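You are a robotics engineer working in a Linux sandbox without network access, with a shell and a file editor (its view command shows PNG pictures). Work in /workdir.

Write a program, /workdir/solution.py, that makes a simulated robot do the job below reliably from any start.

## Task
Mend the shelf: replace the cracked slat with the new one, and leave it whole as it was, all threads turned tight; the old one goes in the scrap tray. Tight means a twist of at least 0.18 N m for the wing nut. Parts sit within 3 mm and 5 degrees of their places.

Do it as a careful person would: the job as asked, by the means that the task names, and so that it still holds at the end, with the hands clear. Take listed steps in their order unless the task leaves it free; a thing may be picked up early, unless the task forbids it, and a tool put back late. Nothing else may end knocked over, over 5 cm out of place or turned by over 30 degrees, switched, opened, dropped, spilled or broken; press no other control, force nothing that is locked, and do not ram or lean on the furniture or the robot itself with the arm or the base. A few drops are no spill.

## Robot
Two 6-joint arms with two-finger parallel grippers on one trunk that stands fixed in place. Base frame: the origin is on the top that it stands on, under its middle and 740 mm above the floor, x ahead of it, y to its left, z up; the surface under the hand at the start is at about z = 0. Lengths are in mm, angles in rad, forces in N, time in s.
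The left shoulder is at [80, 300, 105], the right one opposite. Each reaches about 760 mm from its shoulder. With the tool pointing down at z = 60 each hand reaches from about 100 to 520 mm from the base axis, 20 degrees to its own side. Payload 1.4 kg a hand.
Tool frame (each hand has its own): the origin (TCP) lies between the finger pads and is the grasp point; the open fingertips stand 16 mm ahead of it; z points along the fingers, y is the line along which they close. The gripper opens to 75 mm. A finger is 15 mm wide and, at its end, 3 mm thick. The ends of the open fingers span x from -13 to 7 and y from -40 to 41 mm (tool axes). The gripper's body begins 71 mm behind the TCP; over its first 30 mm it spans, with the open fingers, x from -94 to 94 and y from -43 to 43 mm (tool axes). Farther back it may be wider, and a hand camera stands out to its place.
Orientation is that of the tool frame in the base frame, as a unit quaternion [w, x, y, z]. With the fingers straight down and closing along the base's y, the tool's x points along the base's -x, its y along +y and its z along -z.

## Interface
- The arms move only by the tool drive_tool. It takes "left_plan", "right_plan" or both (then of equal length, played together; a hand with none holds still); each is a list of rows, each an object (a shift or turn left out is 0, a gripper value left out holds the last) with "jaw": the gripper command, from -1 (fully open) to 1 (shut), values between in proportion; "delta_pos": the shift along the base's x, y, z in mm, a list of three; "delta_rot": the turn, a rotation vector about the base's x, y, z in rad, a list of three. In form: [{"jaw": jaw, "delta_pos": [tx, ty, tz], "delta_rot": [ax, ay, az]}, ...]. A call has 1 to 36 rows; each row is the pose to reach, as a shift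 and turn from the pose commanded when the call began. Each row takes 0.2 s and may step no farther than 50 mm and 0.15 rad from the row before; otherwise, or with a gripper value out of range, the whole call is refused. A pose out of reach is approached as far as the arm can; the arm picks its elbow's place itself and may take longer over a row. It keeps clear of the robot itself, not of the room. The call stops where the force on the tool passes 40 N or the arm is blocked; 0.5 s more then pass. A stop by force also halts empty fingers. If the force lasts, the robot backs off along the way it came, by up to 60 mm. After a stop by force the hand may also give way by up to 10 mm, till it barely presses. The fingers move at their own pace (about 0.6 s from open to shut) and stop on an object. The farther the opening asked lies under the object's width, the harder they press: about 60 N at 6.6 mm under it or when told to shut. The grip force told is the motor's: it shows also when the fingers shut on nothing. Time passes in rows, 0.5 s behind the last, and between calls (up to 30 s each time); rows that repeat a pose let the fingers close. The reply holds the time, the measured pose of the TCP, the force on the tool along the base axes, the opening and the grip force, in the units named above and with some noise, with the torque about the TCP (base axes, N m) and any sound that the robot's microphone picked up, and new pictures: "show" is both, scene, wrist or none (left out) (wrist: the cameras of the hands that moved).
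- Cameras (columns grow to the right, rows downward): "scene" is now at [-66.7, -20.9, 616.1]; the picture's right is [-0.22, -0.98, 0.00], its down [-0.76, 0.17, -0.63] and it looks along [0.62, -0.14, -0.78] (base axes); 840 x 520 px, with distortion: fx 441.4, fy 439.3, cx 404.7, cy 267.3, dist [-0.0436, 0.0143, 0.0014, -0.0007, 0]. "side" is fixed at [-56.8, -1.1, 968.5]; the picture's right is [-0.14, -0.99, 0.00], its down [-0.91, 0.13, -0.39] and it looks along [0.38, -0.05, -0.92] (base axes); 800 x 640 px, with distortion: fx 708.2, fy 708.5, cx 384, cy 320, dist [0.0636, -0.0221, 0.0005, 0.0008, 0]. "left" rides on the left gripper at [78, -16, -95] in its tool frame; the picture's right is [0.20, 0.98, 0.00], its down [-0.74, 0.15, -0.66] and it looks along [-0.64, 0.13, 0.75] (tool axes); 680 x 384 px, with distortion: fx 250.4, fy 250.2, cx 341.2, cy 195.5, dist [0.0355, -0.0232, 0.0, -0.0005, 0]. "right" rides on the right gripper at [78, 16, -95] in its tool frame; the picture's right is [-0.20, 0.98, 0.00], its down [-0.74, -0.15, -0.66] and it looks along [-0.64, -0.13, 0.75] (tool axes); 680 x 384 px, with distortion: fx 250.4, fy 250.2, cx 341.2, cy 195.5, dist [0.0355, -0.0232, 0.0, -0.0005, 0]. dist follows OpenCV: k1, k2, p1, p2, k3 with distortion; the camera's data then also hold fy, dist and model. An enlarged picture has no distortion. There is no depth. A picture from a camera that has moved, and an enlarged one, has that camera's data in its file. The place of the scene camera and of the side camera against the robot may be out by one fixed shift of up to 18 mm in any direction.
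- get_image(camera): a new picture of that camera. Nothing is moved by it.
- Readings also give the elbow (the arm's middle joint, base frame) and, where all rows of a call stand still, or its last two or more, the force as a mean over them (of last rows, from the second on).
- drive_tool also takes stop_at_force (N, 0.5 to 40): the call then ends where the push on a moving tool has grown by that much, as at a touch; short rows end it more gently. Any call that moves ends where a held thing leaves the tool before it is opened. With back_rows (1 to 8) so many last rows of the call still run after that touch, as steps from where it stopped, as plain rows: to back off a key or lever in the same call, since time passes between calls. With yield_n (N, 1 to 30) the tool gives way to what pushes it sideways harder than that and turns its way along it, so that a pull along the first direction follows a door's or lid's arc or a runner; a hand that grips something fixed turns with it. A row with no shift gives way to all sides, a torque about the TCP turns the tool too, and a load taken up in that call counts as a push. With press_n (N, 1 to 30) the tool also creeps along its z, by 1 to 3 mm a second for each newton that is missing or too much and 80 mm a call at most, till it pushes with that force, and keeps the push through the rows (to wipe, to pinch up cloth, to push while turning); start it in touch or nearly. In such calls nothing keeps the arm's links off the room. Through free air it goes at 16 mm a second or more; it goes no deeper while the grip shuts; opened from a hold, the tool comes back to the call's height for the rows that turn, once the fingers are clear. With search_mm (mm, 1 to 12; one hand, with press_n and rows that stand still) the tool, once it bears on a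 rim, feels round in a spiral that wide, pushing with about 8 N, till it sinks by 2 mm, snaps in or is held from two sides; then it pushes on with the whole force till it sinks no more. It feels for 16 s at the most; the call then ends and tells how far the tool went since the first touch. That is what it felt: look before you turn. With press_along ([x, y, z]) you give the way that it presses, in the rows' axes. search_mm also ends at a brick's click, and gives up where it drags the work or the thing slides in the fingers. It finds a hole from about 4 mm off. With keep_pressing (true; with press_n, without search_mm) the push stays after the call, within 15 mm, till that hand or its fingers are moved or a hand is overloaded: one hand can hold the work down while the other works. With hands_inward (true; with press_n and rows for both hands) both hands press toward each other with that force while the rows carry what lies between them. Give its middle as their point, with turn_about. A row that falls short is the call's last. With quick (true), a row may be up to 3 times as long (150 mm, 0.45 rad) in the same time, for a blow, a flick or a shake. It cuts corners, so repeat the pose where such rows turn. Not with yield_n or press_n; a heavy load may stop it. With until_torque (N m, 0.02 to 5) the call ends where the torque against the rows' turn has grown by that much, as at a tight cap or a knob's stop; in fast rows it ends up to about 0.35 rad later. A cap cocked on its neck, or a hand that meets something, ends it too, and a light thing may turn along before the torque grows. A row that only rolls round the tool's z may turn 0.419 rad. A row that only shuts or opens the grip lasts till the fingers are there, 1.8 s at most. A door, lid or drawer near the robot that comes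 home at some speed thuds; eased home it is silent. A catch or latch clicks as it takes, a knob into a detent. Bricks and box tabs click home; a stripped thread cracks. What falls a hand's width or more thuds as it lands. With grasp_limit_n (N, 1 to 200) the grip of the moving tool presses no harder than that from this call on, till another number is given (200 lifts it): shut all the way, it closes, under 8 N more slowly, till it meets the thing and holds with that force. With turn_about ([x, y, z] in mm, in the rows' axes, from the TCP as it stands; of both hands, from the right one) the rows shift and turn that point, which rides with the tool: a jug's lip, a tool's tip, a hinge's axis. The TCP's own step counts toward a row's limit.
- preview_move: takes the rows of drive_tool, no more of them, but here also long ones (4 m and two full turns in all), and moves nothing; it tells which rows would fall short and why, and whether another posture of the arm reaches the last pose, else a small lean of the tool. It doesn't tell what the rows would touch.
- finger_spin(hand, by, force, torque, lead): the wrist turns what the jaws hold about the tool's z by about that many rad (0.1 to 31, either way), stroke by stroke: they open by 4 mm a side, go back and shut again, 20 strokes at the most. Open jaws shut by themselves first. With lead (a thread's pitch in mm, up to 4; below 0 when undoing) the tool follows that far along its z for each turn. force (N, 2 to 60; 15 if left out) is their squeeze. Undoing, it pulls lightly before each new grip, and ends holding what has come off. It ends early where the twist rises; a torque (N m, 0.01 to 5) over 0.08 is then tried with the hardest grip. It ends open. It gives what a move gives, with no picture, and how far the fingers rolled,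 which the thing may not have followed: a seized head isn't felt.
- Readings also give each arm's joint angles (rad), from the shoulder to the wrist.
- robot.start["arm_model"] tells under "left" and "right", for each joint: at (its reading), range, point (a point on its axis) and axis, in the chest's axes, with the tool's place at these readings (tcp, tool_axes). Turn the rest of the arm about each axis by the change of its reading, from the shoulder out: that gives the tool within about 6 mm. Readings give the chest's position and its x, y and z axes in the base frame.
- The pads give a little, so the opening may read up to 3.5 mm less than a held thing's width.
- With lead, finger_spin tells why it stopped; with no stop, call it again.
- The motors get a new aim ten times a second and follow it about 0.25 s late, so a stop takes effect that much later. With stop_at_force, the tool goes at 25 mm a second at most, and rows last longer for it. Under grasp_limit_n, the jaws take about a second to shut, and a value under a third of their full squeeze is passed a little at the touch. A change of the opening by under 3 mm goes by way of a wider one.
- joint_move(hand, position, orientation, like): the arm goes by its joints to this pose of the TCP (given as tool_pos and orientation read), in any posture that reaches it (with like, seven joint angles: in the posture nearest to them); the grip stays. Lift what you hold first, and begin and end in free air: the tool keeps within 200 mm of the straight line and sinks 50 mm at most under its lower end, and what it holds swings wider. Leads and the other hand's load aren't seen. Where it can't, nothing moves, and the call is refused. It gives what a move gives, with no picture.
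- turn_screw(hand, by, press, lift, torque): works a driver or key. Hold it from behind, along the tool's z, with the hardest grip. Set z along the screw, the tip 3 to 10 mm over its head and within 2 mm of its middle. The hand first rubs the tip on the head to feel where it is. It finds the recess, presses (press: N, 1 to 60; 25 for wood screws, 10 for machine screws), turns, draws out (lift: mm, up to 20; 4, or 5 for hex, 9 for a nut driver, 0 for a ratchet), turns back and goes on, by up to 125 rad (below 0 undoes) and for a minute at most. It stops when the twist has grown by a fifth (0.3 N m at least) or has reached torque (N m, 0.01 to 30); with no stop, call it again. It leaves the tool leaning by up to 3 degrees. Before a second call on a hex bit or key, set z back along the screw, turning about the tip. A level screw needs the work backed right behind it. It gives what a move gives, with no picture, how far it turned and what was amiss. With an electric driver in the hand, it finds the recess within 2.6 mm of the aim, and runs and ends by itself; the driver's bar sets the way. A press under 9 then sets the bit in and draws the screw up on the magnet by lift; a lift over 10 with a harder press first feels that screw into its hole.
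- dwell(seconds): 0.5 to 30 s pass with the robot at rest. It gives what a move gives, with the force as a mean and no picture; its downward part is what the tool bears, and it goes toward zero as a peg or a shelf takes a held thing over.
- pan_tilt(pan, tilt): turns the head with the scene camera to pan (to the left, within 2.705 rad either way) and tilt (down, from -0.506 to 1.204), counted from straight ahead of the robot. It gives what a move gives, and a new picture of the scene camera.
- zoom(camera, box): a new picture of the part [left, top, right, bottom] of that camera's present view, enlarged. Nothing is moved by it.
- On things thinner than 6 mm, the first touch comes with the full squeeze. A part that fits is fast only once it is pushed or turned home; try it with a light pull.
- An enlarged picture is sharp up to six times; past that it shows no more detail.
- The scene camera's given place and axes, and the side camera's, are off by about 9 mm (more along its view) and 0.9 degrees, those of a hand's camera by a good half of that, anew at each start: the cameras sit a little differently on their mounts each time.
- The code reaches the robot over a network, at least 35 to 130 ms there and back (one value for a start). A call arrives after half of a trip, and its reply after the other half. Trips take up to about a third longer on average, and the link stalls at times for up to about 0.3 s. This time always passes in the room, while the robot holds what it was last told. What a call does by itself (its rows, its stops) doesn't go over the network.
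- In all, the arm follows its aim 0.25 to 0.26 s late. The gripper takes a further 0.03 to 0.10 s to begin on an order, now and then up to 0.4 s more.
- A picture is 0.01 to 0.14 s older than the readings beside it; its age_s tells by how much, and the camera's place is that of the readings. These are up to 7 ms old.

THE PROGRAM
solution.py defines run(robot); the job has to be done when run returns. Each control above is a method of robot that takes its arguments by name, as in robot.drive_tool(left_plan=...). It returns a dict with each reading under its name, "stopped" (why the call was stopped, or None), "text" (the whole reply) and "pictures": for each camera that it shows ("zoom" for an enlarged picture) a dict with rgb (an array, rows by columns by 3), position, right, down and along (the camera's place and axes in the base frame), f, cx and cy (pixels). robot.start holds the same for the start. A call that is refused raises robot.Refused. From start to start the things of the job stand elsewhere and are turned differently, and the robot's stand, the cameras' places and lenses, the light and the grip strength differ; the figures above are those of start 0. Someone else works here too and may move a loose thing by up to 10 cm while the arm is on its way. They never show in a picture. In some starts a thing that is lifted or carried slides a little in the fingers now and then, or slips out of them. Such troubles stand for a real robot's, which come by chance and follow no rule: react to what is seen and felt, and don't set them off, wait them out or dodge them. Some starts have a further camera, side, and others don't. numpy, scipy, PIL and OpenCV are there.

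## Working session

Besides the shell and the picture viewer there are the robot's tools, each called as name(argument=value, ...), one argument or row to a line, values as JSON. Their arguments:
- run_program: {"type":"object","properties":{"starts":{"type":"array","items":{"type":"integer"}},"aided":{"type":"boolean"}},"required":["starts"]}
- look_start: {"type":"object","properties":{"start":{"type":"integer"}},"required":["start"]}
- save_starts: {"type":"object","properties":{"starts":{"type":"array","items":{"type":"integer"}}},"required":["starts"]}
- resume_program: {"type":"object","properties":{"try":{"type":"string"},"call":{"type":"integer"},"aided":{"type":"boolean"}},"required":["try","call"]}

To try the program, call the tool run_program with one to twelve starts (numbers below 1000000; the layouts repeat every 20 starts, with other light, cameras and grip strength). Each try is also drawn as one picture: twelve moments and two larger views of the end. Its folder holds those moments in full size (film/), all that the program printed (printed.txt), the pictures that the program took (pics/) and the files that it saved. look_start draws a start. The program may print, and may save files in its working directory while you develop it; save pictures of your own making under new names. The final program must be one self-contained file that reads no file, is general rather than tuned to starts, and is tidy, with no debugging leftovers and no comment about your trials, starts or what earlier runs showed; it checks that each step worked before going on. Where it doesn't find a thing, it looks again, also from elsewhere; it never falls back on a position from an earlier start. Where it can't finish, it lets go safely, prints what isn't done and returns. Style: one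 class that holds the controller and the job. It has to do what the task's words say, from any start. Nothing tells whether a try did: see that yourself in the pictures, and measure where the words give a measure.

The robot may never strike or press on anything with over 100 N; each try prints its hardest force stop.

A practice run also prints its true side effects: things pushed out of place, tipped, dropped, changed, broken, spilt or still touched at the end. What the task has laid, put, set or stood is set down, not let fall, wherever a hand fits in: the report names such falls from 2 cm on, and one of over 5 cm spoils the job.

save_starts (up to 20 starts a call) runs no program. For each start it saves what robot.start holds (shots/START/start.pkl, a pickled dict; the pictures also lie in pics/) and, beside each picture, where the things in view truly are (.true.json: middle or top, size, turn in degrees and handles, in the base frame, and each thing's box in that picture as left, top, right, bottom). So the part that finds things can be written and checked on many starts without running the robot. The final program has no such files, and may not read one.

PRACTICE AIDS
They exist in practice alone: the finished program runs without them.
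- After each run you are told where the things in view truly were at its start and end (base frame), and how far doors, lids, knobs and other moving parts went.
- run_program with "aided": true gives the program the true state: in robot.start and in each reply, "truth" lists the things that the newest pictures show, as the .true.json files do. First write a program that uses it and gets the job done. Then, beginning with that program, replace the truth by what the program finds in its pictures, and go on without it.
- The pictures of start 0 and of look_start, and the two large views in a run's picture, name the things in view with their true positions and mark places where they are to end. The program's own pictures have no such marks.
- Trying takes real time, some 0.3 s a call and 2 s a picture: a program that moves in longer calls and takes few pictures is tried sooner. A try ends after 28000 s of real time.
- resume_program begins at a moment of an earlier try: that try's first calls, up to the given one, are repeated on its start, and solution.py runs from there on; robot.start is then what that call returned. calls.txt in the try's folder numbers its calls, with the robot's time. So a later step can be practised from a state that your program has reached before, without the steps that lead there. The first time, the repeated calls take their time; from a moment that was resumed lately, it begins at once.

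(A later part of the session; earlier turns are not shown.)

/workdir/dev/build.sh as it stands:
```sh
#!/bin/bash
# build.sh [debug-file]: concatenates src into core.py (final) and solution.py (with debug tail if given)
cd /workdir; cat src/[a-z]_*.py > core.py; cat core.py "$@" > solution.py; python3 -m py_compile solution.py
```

run_program(
  starts=[164,165,166,167,168,169,170,171,172,173,174,175],
)

```text
start 164: the program ran to its end; ended at 1789 s after 680 calls; force stops 0; side effects: none; picture: runs/024_start164/film.png
truly, at the start (base frame, mm): slat middle [378.0, 252.0, 26.0], turned -90.0 degrees; slat middle [378.0, 186.0, 26.0], turned -90.0 degrees; slat middle [182.0, -104.0, 6.0], turned -126.0 degrees; slat middle [378.0, 54.0, 26.0], turned -90.0 degrees; holding batten middle [284.0, 153.0, 39.0], turned -90.0 degrees; spacer collar middle [284.0, 153.0, 50.0], turned -90.0 degrees; holding batten middle [472.0, 153.0, 39.0], turned -90.0 degrees; spacer collar middle [472.0, 153.0, 50.0], turned -90.0 degrees; wing nut middle [284.0, 153.0, 64.0], turned -90.0 degrees; wing nut middle [472.0, 153.0, 64.0], turned -90.0 degrees; cracked slat middle [378.0, 120.0, 26.0], turned -90.0 degrees; scrap top [383.0, 533.0, 4.0], turned -90.0 degrees; shelf frame middle [378.0, 153.0, 32.0], turned -90.0 degrees; leaflet middle [624.0, 176.0, 133.0], turned -84.0 degrees; scrap tray middle [383.0, 533.0, 18.0], turned -90.0 degrees
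truly, at the end (base frame, mm): slat middle [379.0, 252.0, 26.0], turned -90.0 degrees; slat middle [378.0, 186.0, 26.0], turned -90.0 degrees; slat middle [378.0, 120.0, 26.0], turned -90.0 degrees; slat middle [377.0, 54.0, 26.0], turned -90.0 degrees; holding batten middle [284.0, 153.0, 39.0], turned -90.0 degrees; spacer collar middle [284.0, 152.0, 50.0], turned -93.0 degrees; holding batten middle [472.0, 153.0, 39.0], turned -91.0 degrees; spacer collar middle [472.0, 153.0, 50.0], turned -90.0 degrees; wing nut middle [284.0, 153.0, 64.0], turned -169.0 degrees; wing nut middle [472.0, 152.0, 64.0], turned 110.0 degrees; cracked slat middle [381.0, 532.0, 10.0], turned -90.0 degrees; scrap top [383.0, 533.0, 4.0], turned -90.0 degrees; scrap tray middle [383.0, 533.0, 18.0], turned -90.0 degrees; shelf frame middle [378.0, 153.0, 32.0], turned -90.0 degrees
The shelf is mended.

start 165: the program ran to its end; ended at 1905 s after 709 calls; force stops 0; side effects: none; picture: runs/024_start165/film.png
truly, at the start (base frame, mm): slat middle [378.0, -48.0, 26.0], turned -90.0 degrees; slat middle [378.0, -114.0, 26.0], turned -90.0 degrees; slat middle [469.0, -493.0, 6.0], turned 158.0 degrees; slat middle [378.0, -246.0, 26.0], turned -90.0 degrees; holding batten middle [284.0, -147.0, 39.0], turned -90.0 degrees; spacer collar middle [284.0, -147.0, 50.0], turned -90.0 degrees; holding batten middle [472.0, -147.0, 39.0], turned -90.0 degrees; spacer collar middle [472.0, -147.0, 50.0], turned -90.0 degrees; wing nut middle [284.0, -147.0, 64.0], turned -90.0 degrees; wing nut middle [472.0, -147.0, 64.0], turned -90.0 degrees; cracked slat middle [378.0, -180.0, 26.0], turned -90.0 degrees; scrap top [383.0, 233.0, 4.0], turned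 -90.0 degrees; scrap tray middle [383.0, 233.0, 18.0], turned -90.0 degrees; shelf frame middle [378.0, -147.0, 32.0], turned -90.0 degrees; leaflet middle [628.0, -90.0, 133.0], turned -86.0 degrees
truly, at the end (base frame, mm): slat middle [377.0, -48.0, 26.0], turned -90.0 degrees; slat middle [377.0, -114.0, 26.0], turned -90.0 degrees; slat middle [378.0, -180.0, 26.0], turned 90.0 degrees; slat middle [377.0, -246.0, 26.0], turned -90.0 degrees; holding batten middle [284.0, -147.0, 39.0], turned -90.0 degrees; spacer collar middle [283.0, -147.0, 50.0], turned -90.0 degrees; holding batten middle [472.0, -146.0, 39.0], turned -90.0 degrees; spacer collar middle [471.0, -147.0, 50.0], turned -90.0 degrees; wing nut middle [283.0, -147.0, 64.0], turned 10.0 degrees; wing nut middle [471.0, -147.0, 64.0], turned 6.0 degrees; cracked slat middle [386.0, 236.0, 10.0], turned -90.0 degrees; scrap top [383.0, 233.0, 4.0], turned -90.0 degrees; scrap tray middle [383.0, 233.0, 18.0], turned -90.0 degrees; shelf frame middle [377.0, -147.0, 32.0], turned -90.0 degrees
The shelf is mended.

start 166: the program ran to its end; ended at 2055 s after 765 calls; force stops 0; side effects: none; picture: runs/024_start166/film.png
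truly, at the start (base frame, mm): slat middle [278.0, 52.0, 26.0], turned -90.0 degrees; slat middle [278.0, -14.0, 26.0], turned -90.0 degrees; slat middle [251.0, -335.0, 6.0], turned -54.0 degrees; slat middle [278.0, -146.0, 26.0], turned -90.0 degrees; holding batten middle [184.0, -47.0, 39.0], turned -90.0 degrees; spacer collar middle [184.0, -47.0, 50.0], turned -90.0 degrees; holding batten middle [372.0, -47.0, 39.0], turned -90.0 degrees; spacer collar middle [372.0, -47.0, 50.0], turned -90.0 degrees; wing nut middle [184.0, -47.0, 64.0], turned -90.0 degrees; wing nut middle [372.0, -47.0, 64.0], turned -90.0 degrees; cracked slat middle [278.0, -80.0, 26.0], turned -90.0 degrees; scrap top [283.0, 333.0, 4.0], turned -90.0 degrees; scrap tray middle [283.0, 333.0, 18.0], turned -90.0 degrees; leaflet middle [520.0, -128.0, 133.0], turned -95.0 degrees; shelf frame middle [278.0, -47.0, 32.0], turned -90.0 degrees
truly, at the end (base frame, mm): slat middle [277.0, 51.0, 26.0], turned -90.0 degrees; slat middle [277.0, -15.0, 26.0], turned -90.0 degrees; slat middle [277.0, -81.0, 26.0], turned -90.0 degrees; slat middle [277.0, -147.0, 26.0], turned -90.0 degrees; holding batten middle [183.0, -47.0, 39.0], turned -90.0 degrees; spacer collar middle [183.0, -47.0, 50.0], turned -86.0 degrees; holding batten middle [372.0, -47.0, 39.0], turned -90.0 degrees; spacer collar middle [371.0, -47.0, 50.0], turned -90.0 degrees; wing nut middle [183.0, -48.0, 64.0], turned 5.0 degrees; wing nut middle [371.0, -48.0, 64.0], turned -29.0 degrees; cracked slat middle [281.0, 329.0, 10.0], turned -90.0 degrees; scrap top [283.0, 333.0, 4.0], turned -90.0 degrees; scrap tray middle [283.0, 333.0, 18.0], turned -90.0 degrees; leaflet middle [520.0, -128.0, 133.0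], turned -95.0 degrees; shelf frame middle [277.0, -48.0, 32.0], turned -90.0 degrees
The shelf is mended.

start 167: the program ran to its end; ended at 2122 s after 864 calls; force stops 0; side effects: none; picture: runs/024_start167/film.png
truly, at the start (base frame, mm): slat middle [378.0, 52.0, 26.0], turned -90.0 degrees; slat middle [378.0, -14.0, 26.0], turned -90.0 degrees; slat middle [430.0, -363.0, 6.0], turned 1.0 degrees; slat middle [378.0, -146.0, 26.0], turned -90.0 degrees; holding batten middle [284.0, -47.0, 39.0], turned -90.0 degrees; spacer collar middle [284.0, -47.0, 50.0], turned -90.0 degrees; holding batten middle [472.0, -47.0, 39.0], turned -90.0 degrees; spacer collar middle [472.0, -47.0, 50.0], turned -90.0 degrees; wing nut middle [284.0, -47.0, 64.0], turned -90.0 degrees; wing nut middle [472.0, -47.0, 64.0], turned -90.0 degrees; cracked slat middle [378.0, -80.0, 26.0], turned -90.0 degrees; scrap top [383.0, 333.0, 4.0], turned -90.0 degrees; scrap tray middle [383.0, 333.0, 18.0], turned -90.0 degrees; shelf frame middle [378.0, -47.0, 32.0], turned -90.0 degrees; leaflet middle [631.0, -44.0, 133.0], turned -88.0 degrees
truly, at the end (base frame, mm): slat middle [378.0, 53.0, 26.0], turned -90.0 degrees; slat middle [378.0, -13.0, 26.0], turned -90.0 degrees; slat middle [378.0, -79.0, 26.0], turned 90.0 degrees; slat middle [377.0, -145.0, 26.0], turned -90.0 degrees; holding batten middle [284.0, -46.0, 39.0], turned -90.0 degrees; spacer collar middle [284.0, -46.0, 50.0], turned -91.0 degrees; holding batten middle [472.0, -46.0, 39.0], turned -90.0 degrees; spacer collar middle [472.0, -46.0, 50.0], turned -91.0 degrees; wing nut middle [283.0, -46.0, 64.0], turned -128.0 degrees; wing nut middle [472.0,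 -47.0, 64.0], turned -11.0 degrees; cracked slat middle [383.0, 329.0, 10.0], turned -90.0 degrees; scrap top [383.0, 333.0, 4.0], turned -90.0 degrees; scrap tray middle [383.0, 333.0, 18.0], turned -90.0 degrees; shelf frame middle [378.0, -46.0, 32.0], turned -90.0 degrees
The shelf is mended.

start 168: the program ran to its end; ended at 2225 s after 887 calls; force stops 0; side effects: none; picture: runs/024_start168/film.png
truly, at the start (base frame, mm): slat middle [378.0, 152.0, 26.0], turned -90.0 degrees; slat middle [378.0, 86.0, 26.0], turned -90.0 degrees; slat middle [183.0, -189.0, 6.0], turned -82.0 degrees; slat middle [378.0, -46.0, 26.0], turned -90.0 degrees; holding batten middle [284.0, 53.0, 39.0], turned -90.0 degrees; spacer collar middle [284.0, 53.0, 50.0], turned -90.0 degrees; holding batten middle [472.0, 53.0, 39.0], turned -90.0 degrees; spacer collar middle [472.0, 53.0, 50.0], turned -90.0 degrees; wing nut middle [284.0, 53.0, 64.0], turned -90.0 degrees; wing nut middle [472.0, 53.0, 64.0], turned -90.0 degrees; cracked slat middle [378.0, 20.0, 26.0], turned -90.0 degrees; scrap top [383.0, 433.0, 4.0], turned -90.0 degrees; scrap tray middle [383.0, 433.0, 18.0], turned -90.0 degrees; shelf frame middle [378.0, 53.0, 32.0], turned -90.0 degrees; leaflet middle [635.0, -50.0, 133.0], turned -88.0 degrees
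truly, at the end (base frame, mm): slat middle [379.0, 151.0, 26.0], turned -90.0 degrees; slat middle [379.0, 85.0, 26.0], turned -90.0 degrees; slat middle [379.0, 20.0, 26.0], turned -90.0 degrees; slat middle [378.0, -46.0, 26.0], turned -90.0 degrees; holding batten middle [285.0, 53.0, 39.0], turned -90.0 degrees; spacer collar middle [285.0, 53.0, 50.0], turned -91.0 degrees; holding batten middle [473.0, 52.0, 39.0], turned -90.0 degrees; spacer collar middle [472.0, 53.0, 50.0], turned -131.0 degrees; wing nut middle [284.0, 53.0, 64.0], turned -179.0 degrees; wing nut middle [472.0, 52.0, 64.0], turned 128.0 degrees; cracked slat middle [381.0, 431.0, 10.0], turned -90.0 degrees; scrap top [383.0, 433.0, 4.0], turned -90.0 degrees; scrap tray middle [383.0, 433.0, 18.0], turned -90.0 degrees; leaflet middle [635.0, -50.0, 133.0], turned -88.0 degrees; shelf frame middle [378.0, 53.0, 32.0], turned -90.0 degrees
Looking again: the slat has turned in the fingers.
The shelf is mended.

start 169: the program ran to its end; ended at 2275 s after 923 calls; force stops 0; side effects: none; picture: runs/024_start169/film.png
truly, at the start (base frame, mm): slat middle [378.0, 52.0, 26.0], turned -90.0 degrees; slat middle [378.0, -14.0, 26.0], turned -90.0 degrees; slat middle [302.0, -313.0, 6.0], turned 45.0 degrees; slat middle [378.0, -146.0, 26.0], turned -90.0 degrees; holding batten middle [284.0, -47.0, 39.0], turned -90.0 degrees; spacer collar middle [284.0, -47.0, 50.0], turned -90.0 degrees; holding batten middle [472.0, -47.0, 39.0], turned -90.0 degrees; spacer collar middle [472.0, -47.0, 50.0], turned -90.0 degrees; wing nut middle [284.0, -47.0, 64.0], turned -90.0 degrees; wing nut middle [472.0, -47.0, 64.0], turned -90.0 degrees; cracked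 slat middle [378.0, -80.0, 26.0], turned -90.0 degrees; scrap top [383.0, 333.0, 4.0], turned -90.0 degrees; scrap tray middle [383.0, 333.0, 18.0], turned -90.0 degrees; shelf frame middle [378.0, -47.0, 32.0], turned -90.0 degrees; leaflet middle [633.0, -14.0, 133.0], turned -89.0 degrees
truly, at the end (base frame, mm): slat middle [378.0, 52.0, 26.0], turned -90.0 degrees; slat middle [378.0, -14.0, 26.0], turned -90.0 degrees; slat middle [378.0, -79.0, 26.0], turned 90.0 degrees; slat middle [377.0, -146.0, 26.0], turned -90.0 degrees; holding batten middle [284.0, -46.0, 39.0], turned -90.0 degrees; spacer collar middle [284.0, -47.0, 50.0], turned -91.0 degrees; holding batten middle [471.0, -47.0, 39.0], turned -90.0 degrees; spacer collar middle [471.0, -46.0, 50.0], turned -91.0 degrees; wing nut middle [283.0, -46.0, 64.0], turned -124.0 degrees; wing nut middle [471.0, -47.0, 64.0], turned -20.0 degrees; cracked slat middle [380.0, 338.0, 10.0], turned -90.0 degrees; scrap top [383.0, 333.0, 4.0], turned -90.0 degrees; scrap tray middle [383.0, 333.0, 18.0], turned -90.0 degrees; shelf frame middle [377.0, -47.0, 32.0], turned -90.0 degrees
The shelf is mended.

start 170: the program ran to its end; ended at 2043 s after 789 calls; force stops 0; side effects: none; picture: runs/024_start170/film.png
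truly, at the start (base frame, mm): slat middle [278.0, 52.0, 26.0], turned -90.0 degrees; slat middle [278.0, -14.0, 26.0], turned -90.0 degrees; slat middle [411.0, -307.0, 6.0], turned 93.0 degrees; slat middle [278.0, -146.0, 26.0], turned -90.0 degrees; holding batten middle [184.0, -47.0, 39.0], turned -90.0 degrees; spacer collar middle [184.0, -47.0, 50.0], turned -90.0 degrees; holding batten middle [372.0, -47.0, 39.0], turned -90.0 degrees; spacer collar middle [372.0, -47.0, 50.0], turned -90.0 degrees; wing nut middle [184.0, -47.0, 64.0], turned -90.0 degrees; wing nut middle [372.0, -47.0, 64.0], turned -90.0 degrees; cracked slat middle [278.0, -80.0, 26.0], turned -90.0 degrees; scrap top [283.0, 333.0, 4.0], turned -90.0 degrees; scrap tray middle [283.0, 333.0, 18.0], turned -90.0 degrees; shelf frame middle [278.0, -47.0, 32.0], turned -90.0 degrees; leaflet middle [534.0, -16.0, 133.0], turned -87.0 degrees
truly, at the end (base frame, mm): slat middle [278.0, 52.0, 26.0], turned -90.0 degrees; slat middle [277.0, -14.0, 26.0], turned -90.0 degrees; slat middle [277.0, -80.0, 26.0], turned 90.0 degrees; slat middle [277.0, -146.0, 26.0], turned -90.0 degrees; holding batten middle [184.0, -47.0, 39.0], turned -90.0 degrees; spacer collar middle [184.0, -47.0, 50.0], turned -90.0 degrees; holding batten middle [372.0, -46.0, 39.0], turned -90.0 degrees; spacer collar middle [372.0, -46.0, 50.0], turned -89.0 degrees; wing nut middle [183.0, -47.0, 64.0], turned -137.0 degrees; wing nut middle [371.0, -47.0, 64.0], turned 6.0 degrees; cracked slat middle [278.0, 328.0, 10.0], turned -90.0 degrees; scrap top [283.0, 333.0, 4.0], turned -90.0 degrees; scrap tray middle [283.0, 333.0, 18.0], turned -90.0 degrees; leaflet middle [534.0, -16.0, 133.0],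 turned -87.0 degrees; shelf frame middle [277.0, -47.0, 32.0], turned -90.0 degrees
Starting again: the wing nut is not where it was.
The shelf is mended.

start 171: the program ran to its end; ended at 2199 s after 934 calls; force stops 0; side effects: none; picture: runs/024_start171/film.png
truly, at the start (base frame, mm): slat middle [378.0, 102.0, 26.0], turned -90.0 degrees; slat middle [378.0, 36.0, 26.0], turned -90.0 degrees; slat middle [389.0, -287.0, 6.0], turned -111.0 degrees; slat middle [378.0, -96.0, 26.0], turned -90.0 degrees; holding batten middle [284.0, 3.0, 39.0], turned -90.0 degrees; spacer collar middle [284.0, 3.0, 50.0], turned -90.0 degrees; holding batten middle [472.0, 3.0, 39.0], turned -90.0 degrees; spacer collar middle [472.0, 3.0, 50.0], turned -90.0 degrees; wing nut middle [284.0, 3.0, 64.0], turned -90.0 degrees; wing nut middle [472.0, 3.0, 64.0], turned -90.0 degrees; cracked slat middle [378.0, -30.0, 26.0], turned -90.0 degrees; scrap top [383.0, 383.0, 4.0], turned -90.0 degrees; scrap tray middle [383.0, 383.0, 18.0], turned -90.0 degrees; shelf frame middle [378.0, 3.0, 32.0], turned -90.0 degrees; leaflet middle [628.0, -30.0, 133.0], turned -85.0 degrees
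truly, at the end (base frame, mm): slat middle [378.0, 103.0, 26.0], turned -90.0 degrees; slat middle [378.0, 37.0, 26.0], turned -90.0 degrees; slat middle [377.0, -29.0, 26.0], turned -90.0 degrees; slat middle [378.0, -95.0, 26.0], turned -90.0 degrees; holding batten middle [284.0, 4.0, 39.0], turned -90.0 degrees; spacer collar middle [284.0, 4.0, 50.0], turned -90.0 degrees; holding batten middle [471.0, 4.0, 39.0], turned -90.0 degrees; spacer collar middle [472.0, 4.0, 50.0], turned -90.0 degrees; wing nut middle [283.0, 4.0, 64.0], turned -129.0 degrees; wing nut middle [471.0, 4.0, 64.0], turned -81.0 degrees; cracked slat middle [381.0, 383.0, 10.0], turned -90.0 degrees; scrap top [383.0, 383.0, 4.0], turned -90.0 degrees; scrap tray middle [383.0, 383.0, 18.0], turned -90.0 degrees; shelf frame middle [377.0, 4.0, 32.0], turned -90.0 degrees
The shelf is mended.

start 172: the program ran to its end; ended at 2244 s after 894 calls; force stops 0; side effects: none; picture: runs/024_start172/film.png
truly, at the start (base frame, mm): slat middle [378.0, 52.0, 26.0], turned -90.0 degrees; slat middle [378.0, -14.0, 26.0], turned -90.0 degrees; slat middle [229.0, -392.0, 6.0], turned -172.0 degrees; slat middle [378.0, -146.0, 26.0], turned -90.0 degrees; holding batten middle [284.0, -47.0, 39.0], turned -90.0 degrees; spacer collar middle [284.0, -47.0, 50.0], turned -90.0 degrees; holding batten middle [472.0, -47.0, 39.0], turned -90.0 degrees; spacer collar middle [472.0, -47.0, 50.0], turned -90.0 degrees; wing nut middle [284.0, -47.0, 64.0], turned -90.0 degrees; wing nut middle [472.0, -47.0, 64.0], turned -90.0 degrees; cracked slat middle [378.0, -80.0, 26.0], turned -90.0 degrees; scrap top [383.0, 333.0, 4.0], turned -90.0 degrees; scrap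 tray middle [383.0, 333.0, 18.0], turned -90.0 degrees; shelf frame middle [378.0, -47.0, 32.0], turned -90.0 degrees; leaflet middle [634.0, -15.0, 133.0], turned -94.0 degrees
truly, at the end (base frame, mm): slat middle [378.0, 52.0, 26.0], turned -90.0 degrees; slat middle [378.0, -14.0, 26.0], turned -90.0 degrees; slat middle [378.0, -79.0, 26.0], turned -90.0 degrees; slat middle [378.0, -145.0, 26.0], turned -90.0 degrees; holding batten middle [284.0, -47.0, 39.0], turned -90.0 degrees; spacer collar middle [284.0, -47.0, 50.0], turned -95.0 degrees; holding batten middle [472.0, -46.0, 39.0], turned -90.0 degrees; spacer collar middle [472.0, -46.0, 50.0], turned -91.0 degrees; wing nut middle [283.0, -46.0, 64.0], turned -123.0 degrees; wing nut middle [471.0, -46.0, 64.0], turned -149.0 degrees; cracked slat middle [383.0, 333.0, 10.0], turned -90.0 degrees; scrap top [383.0, 333.0, 4.0], turned -90.0 degrees; scrap tray middle [383.0, 333.0, 18.0], turned -90.0 degrees; shelf frame middle [377.0, -46.0, 32.0], turned -90.0 degrees
Looking again: the batten slipped out of the fingers.
The shelf is mended.

start 173: the program ran to its end; ended at 2348 s after 921 calls; force stops 1, the hardest at 40 N; side effects: none; picture: runs/024_start173/film.png
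truly, at the start (base frame, mm): slat middle [378.0, 52.0, 26.0], turned -90.0 degrees; slat middle [378.0, -14.0, 26.0], turned -90.0 degrees; slat middle [260.0, -314.0, 6.0], turned 104.0 degrees; slat middle [378.0, -146.0, 26.0], turned -90.0 degrees; holding batten middle [284.0, -47.0, 39.0], turned -90.0 degrees; spacer collar middle [284.0, -47.0, 50.0], turned -90.0 degrees; holding batten middle [472.0, -47.0, 39.0], turned -90.0 degrees; spacer collar middle [472.0, -47.0, 50.0], turned -90.0 degrees; wing nut middle [284.0, -47.0, 64.0], turned -90.0 degrees; wing nut middle [472.0, -47.0, 64.0], turned -90.0 degrees; cracked slat middle [378.0, -80.0, 26.0], turned -90.0 degrees; scrap top [383.0, 333.0, 4.0], turned -90.0 degrees; scrap tray middle [383.0, 333.0, 18.0], turned -90.0 degrees; shelf frame middle [378.0, -47.0, 32.0], turned -90.0 degrees; leaflet middle [629.0, -65.0, 133.0], turned -90.0 degrees
truly, at the end (base frame, mm): slat middle [378.0, 52.0, 26.0], turned -90.0 degrees; slat middle [378.0, -14.0, 26.0], turned -90.0 degrees; slat middle [377.0, -79.0, 26.0], turned 90.0 degrees; slat middle [377.0, -146.0, 26.0], turned -90.0 degrees; holding batten middle [284.0, -47.0, 39.0], turned -90.0 degrees; spacer collar middle [282.0, -48.0, 50.0], turned -91.0 degrees; holding batten middle [472.0, -46.0, 39.0], turned -90.0 degrees; spacer collar middle [472.0, -47.0, 50.0], turned -90.0 degrees; wing nut middle [283.0, -47.0, 64.0], turned 84.0 degrees; wing nut middle [471.0, -47.0, 64.0], turned -10.0 degrees; cracked slat middle [382.0, 334.0, 10.0], turned -90.0 degrees; scrap top [383.0, 333.0, 4.0], turned -90.0 degrees; scrap tray middle [383.0, 333.0, 18.0], turned -90.0 degrees; shelf frame middle [377.0, -47.0, 32.0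], turned -90.0 degrees
Looking again: the batten does not go in.
Looking again: the collar is not where it was.
The shelf is mended.

start 174: the program ran to its end; ended at 2156 s after 912 calls; force stops 0; side effects: none; picture: runs/024_start174/film.png
truly, at the start (base frame, mm): slat middle [378.0, 52.0, 26.0], turned -90.0 degrees; slat middle [378.0, -14.0, 26.0], turned -90.0 degrees; slat middle [464.0, -393.0, 6.0], turned 47.0 degrees; slat middle [378.0, -146.0, 26.0], turned -90.0 degrees; holding batten middle [284.0, -47.0, 39.0], turned -90.0 degrees; spacer collar middle [284.0, -47.0, 50.0], turned -90.0 degrees; holding batten middle [472.0, -47.0, 39.0], turned -90.0 degrees; spacer collar middle [472.0, -47.0, 50.0], turned -90.0 degrees; wing nut middle [284.0, -47.0, 64.0], turned -90.0 degrees; wing nut middle [472.0, -47.0, 64.0], turned -90.0 degrees; cracked slat middle [378.0, -80.0, 26.0], turned -90.0 degrees; scrap top [383.0, 333.0, 4.0], turned -90.0 degrees; scrap tray middle [383.0, 333.0, 18.0], turned -90.0 degrees; shelf frame middle [378.0, -47.0, 32.0], turned -90.0 degrees; leaflet middle [622.0, -18.0, 133.0], turned -92.0 degrees
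truly, at the end (base frame, mm): slat middle [379.0, 52.0, 26.0], turned -90.0 degrees; slat middle [378.0, -14.0, 26.0], turned -90.0 degrees; slat middle [378.0, -80.0, 26.0], turned 89.0 degrees; slat middle [377.0, -146.0, 26.0], turned -90.0 degrees; holding batten middle [284.0, -47.0, 39.0], turned -91.0 degrees; spacer collar middle [284.0, -46.0, 50.0], turned -91.0 degrees; holding batten middle [472.0, -47.0, 39.0], turned -91.0 degrees; spacer collar middle [472.0, -46.0, 50.0], turned -83.0 degrees; wing nut middle [284.0, -46.0, 64.0], turned -127.0 degrees; wing nut middle [472.0, -47.0, 64.0], turned -45.0 degrees; cracked slat middle [381.0, 336.0, 10.0], turned -90.0 degrees; scrap top [383.0, 333.0, 4.0], turned -90.0 degrees; scrap tray middle [383.0, 333.0, 18.0], turned -90.0 degrees; shelf frame middle [378.0, -47.0, 32.0], turned -90.0 degrees
The shelf is mended.

start 175: the program ran to its end; ended at 2026 s after 797 calls; force stops 0; side effects: none; picture: runs/024_start175/film.png
truly, at the start (base frame, mm): slat middle [278.0, 52.0, 26.0], turned -90.0 degrees; slat middle [278.0, -14.0, 26.0], turned -90.0 degrees; slat middle [223.0, -317.0, 6.0], turned -114.0 degrees; slat middle [278.0, -146.0, 26.0], turned -90.0 degrees; holding batten middle [184.0, -47.0, 39.0], turned -90.0 degrees; spacer collar middle [184.0, -47.0, 50.0], turned -90.0 degrees; holding batten middle [372.0, -47.0, 39.0], turned -90.0 degrees; spacer collar middle [372.0, -47.0, 50.0], turned -90.0 degrees; wing nut middle [184.0, -47.0, 64.0], turned -90.0 degrees; wing nut middle [372.0, -47.0, 64.0], turned -90.0 degrees; cracked slat middle [278.0, -80.0, 26.0], turned -90.0 degrees; scrap top [283.0, 333.0, 4.0], turned -90.0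 degrees; scrap tray middle [283.0, 333.0, 18.0], turned -90.0 degrees; leaflet middle [537.0, -37.0, 133.0], turned -86.0 degrees; shelf frame middle [278.0, -47.0, 32.0], turned -90.0 degrees
truly, at the end (base frame, mm): slat middle [278.0, 53.0, 26.0], turned -90.0 degrees; slat middle [278.0, -13.0, 26.0], turned -90.0 degrees; slat middle [277.0, -79.0, 26.0], turned -90.0 degrees; slat middle [277.0, -145.0, 26.0], turned -90.0 degrees; holding batten middle [184.0, -47.0, 39.0], turned -90.0 degrees; spacer collar middle [184.0, -47.0, 50.0], turned -87.0 degrees; holding batten middle [371.0, -46.0, 39.0], turned -90.0 degrees; spacer collar middle [371.0, -46.0, 50.0], turned -89.0 degrees; wing nut middle [183.0, -47.0, 64.0], turned -124.0 degrees; wing nut middle [371.0, -47.0, 64.0], turned 51.0 degrees; cracked slat middle [286.0, 331.0, 10.0], turned -90.0 degrees; scrap top [283.0, 333.0, 4.0], turned -90.0 degrees; scrap tray middle [283.0, 333.0, 18.0], turned -90.0 degrees; shelf frame middle [277.0, -47.0, 32.0], turned -90.0 degrees; leaflet middle [537.0, -37.0, 133.0], turned -86.0 degrees
Looking again: the collar is not where it was.
The shelf is mended.
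```

View /workdir/runs/024_start173/film.png

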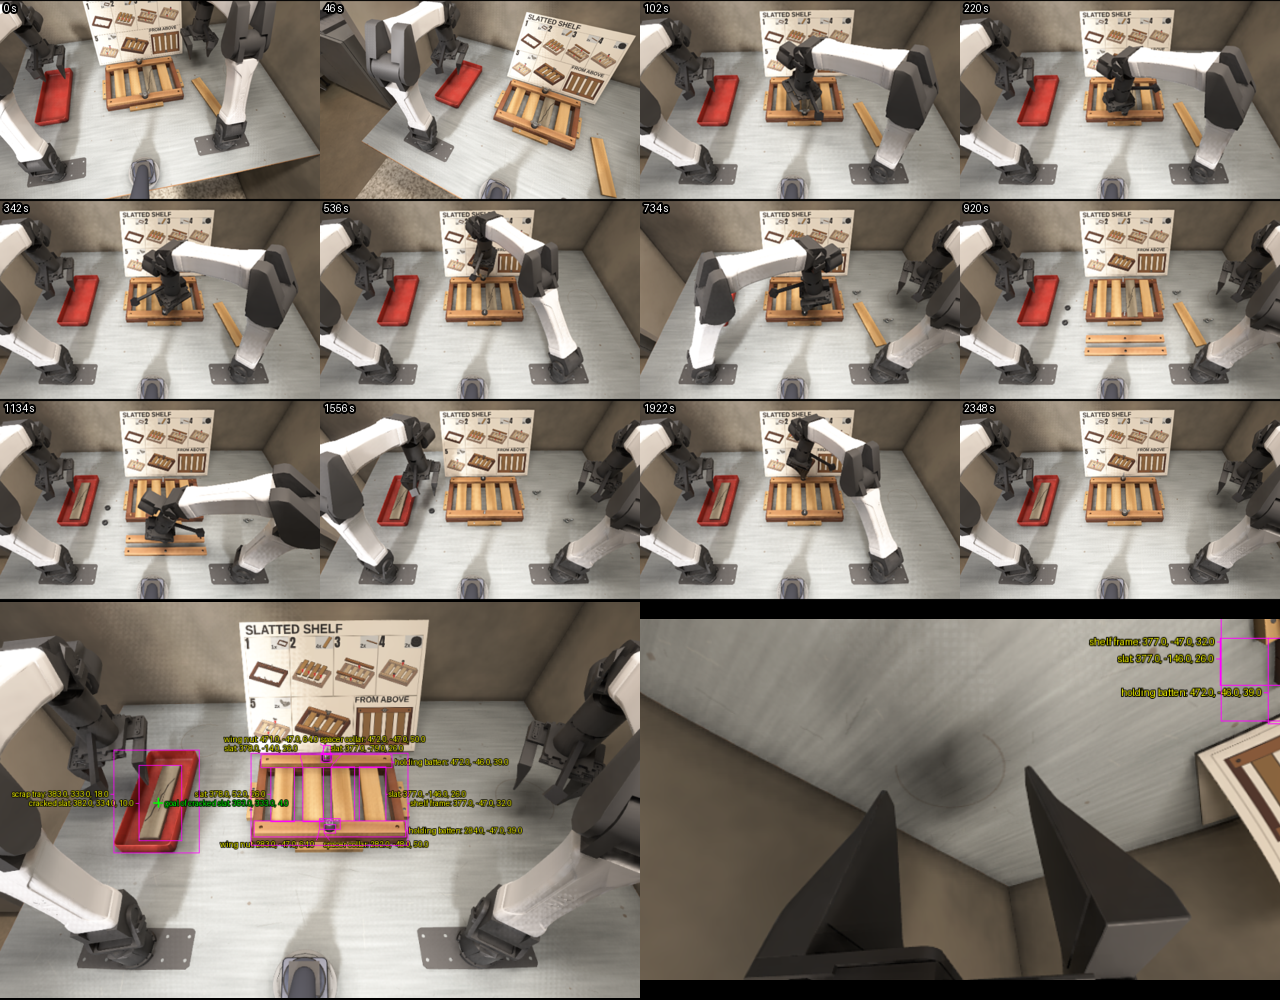

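```bash
cd /workdir; grep -v 'drive_tool$\|get_image$\|zoom$' runs/024_start173/calls.txt | head; grep -h 'force on the tool passed' runs/0{17,18,20,21,22,23}_*/log.txt | cut -c1-120 | head; grep -h '< jiggle' runs/0{17,18,22,23}_*/log.txt | sed 's/.*F \[ *//; s/\].*//' | awk '{f=sqrt($1*$1+$2*$2+$3*$3); print int(f/5)*5}' | sort -n | uniq -c; grep -h '< ease' runs/0{17,18,22,23}_*/log.txt | sed 's/.*F \[ *//; s/\].*//' | awk '{f=sqrt($1*$1+$2*$2+$3*$3); print int(f/5)*5}' | sort -n | uniq -c
```

```text
11 40.9 s pan_tilt
12 43.2 s pan_tilt
13 46.0 s pan_tilt
24 83.1 s pan_tilt
279 724s    !! drive_tool stopped in row 4 (right hand): the force on the tool passed its limit at 40 N (the readings ar
279 725s    < ease stopped in row 4 (right hand): the force on the tool passed its limit at 40 N (the readings are from 
654 1637s     !! drive_tool stopped in row 7 (right hand): the force on the tool passed its limit at 40 N (the readings 
654 1639s     < ease stopped in row 7 (right hand): the force on the tool passed its limit at 40 N (the readings are fro
591 1391s     !! drive_tool stopped in row 8 (right hand): the force on the tool passed its limit at 40 N (the readings 
591 1393s     < ease stopped in row 8 (right hand): the force on the tool passed its limit at 40 N (the readings are fro
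116 322s    !! drive_tool stopped in row 6 (right hand): the force on the tool passed its limit at 40 N (the readings ar
116 324s    < ease stopped in row 6 (right hand): the force on the tool passed its limit at 40 N (the readings are from 
125 342s    !! drive_tool stopped in row 8 (right hand): the force on the tool passed its limit at 40 N (the readings ar
125 344s    < ease stopped in row 8 (right hand): the force on the tool passed its limit at 40 N (the readings are from 
    228 0
     39 5
      4 10
   3280 0
    680 5
     47 10
      1 15
```

```bash
cd /workdir && dev/build.sh dev/dbg.py && cmp core.py dev/final_v024.py
```

```text
(no output)
```

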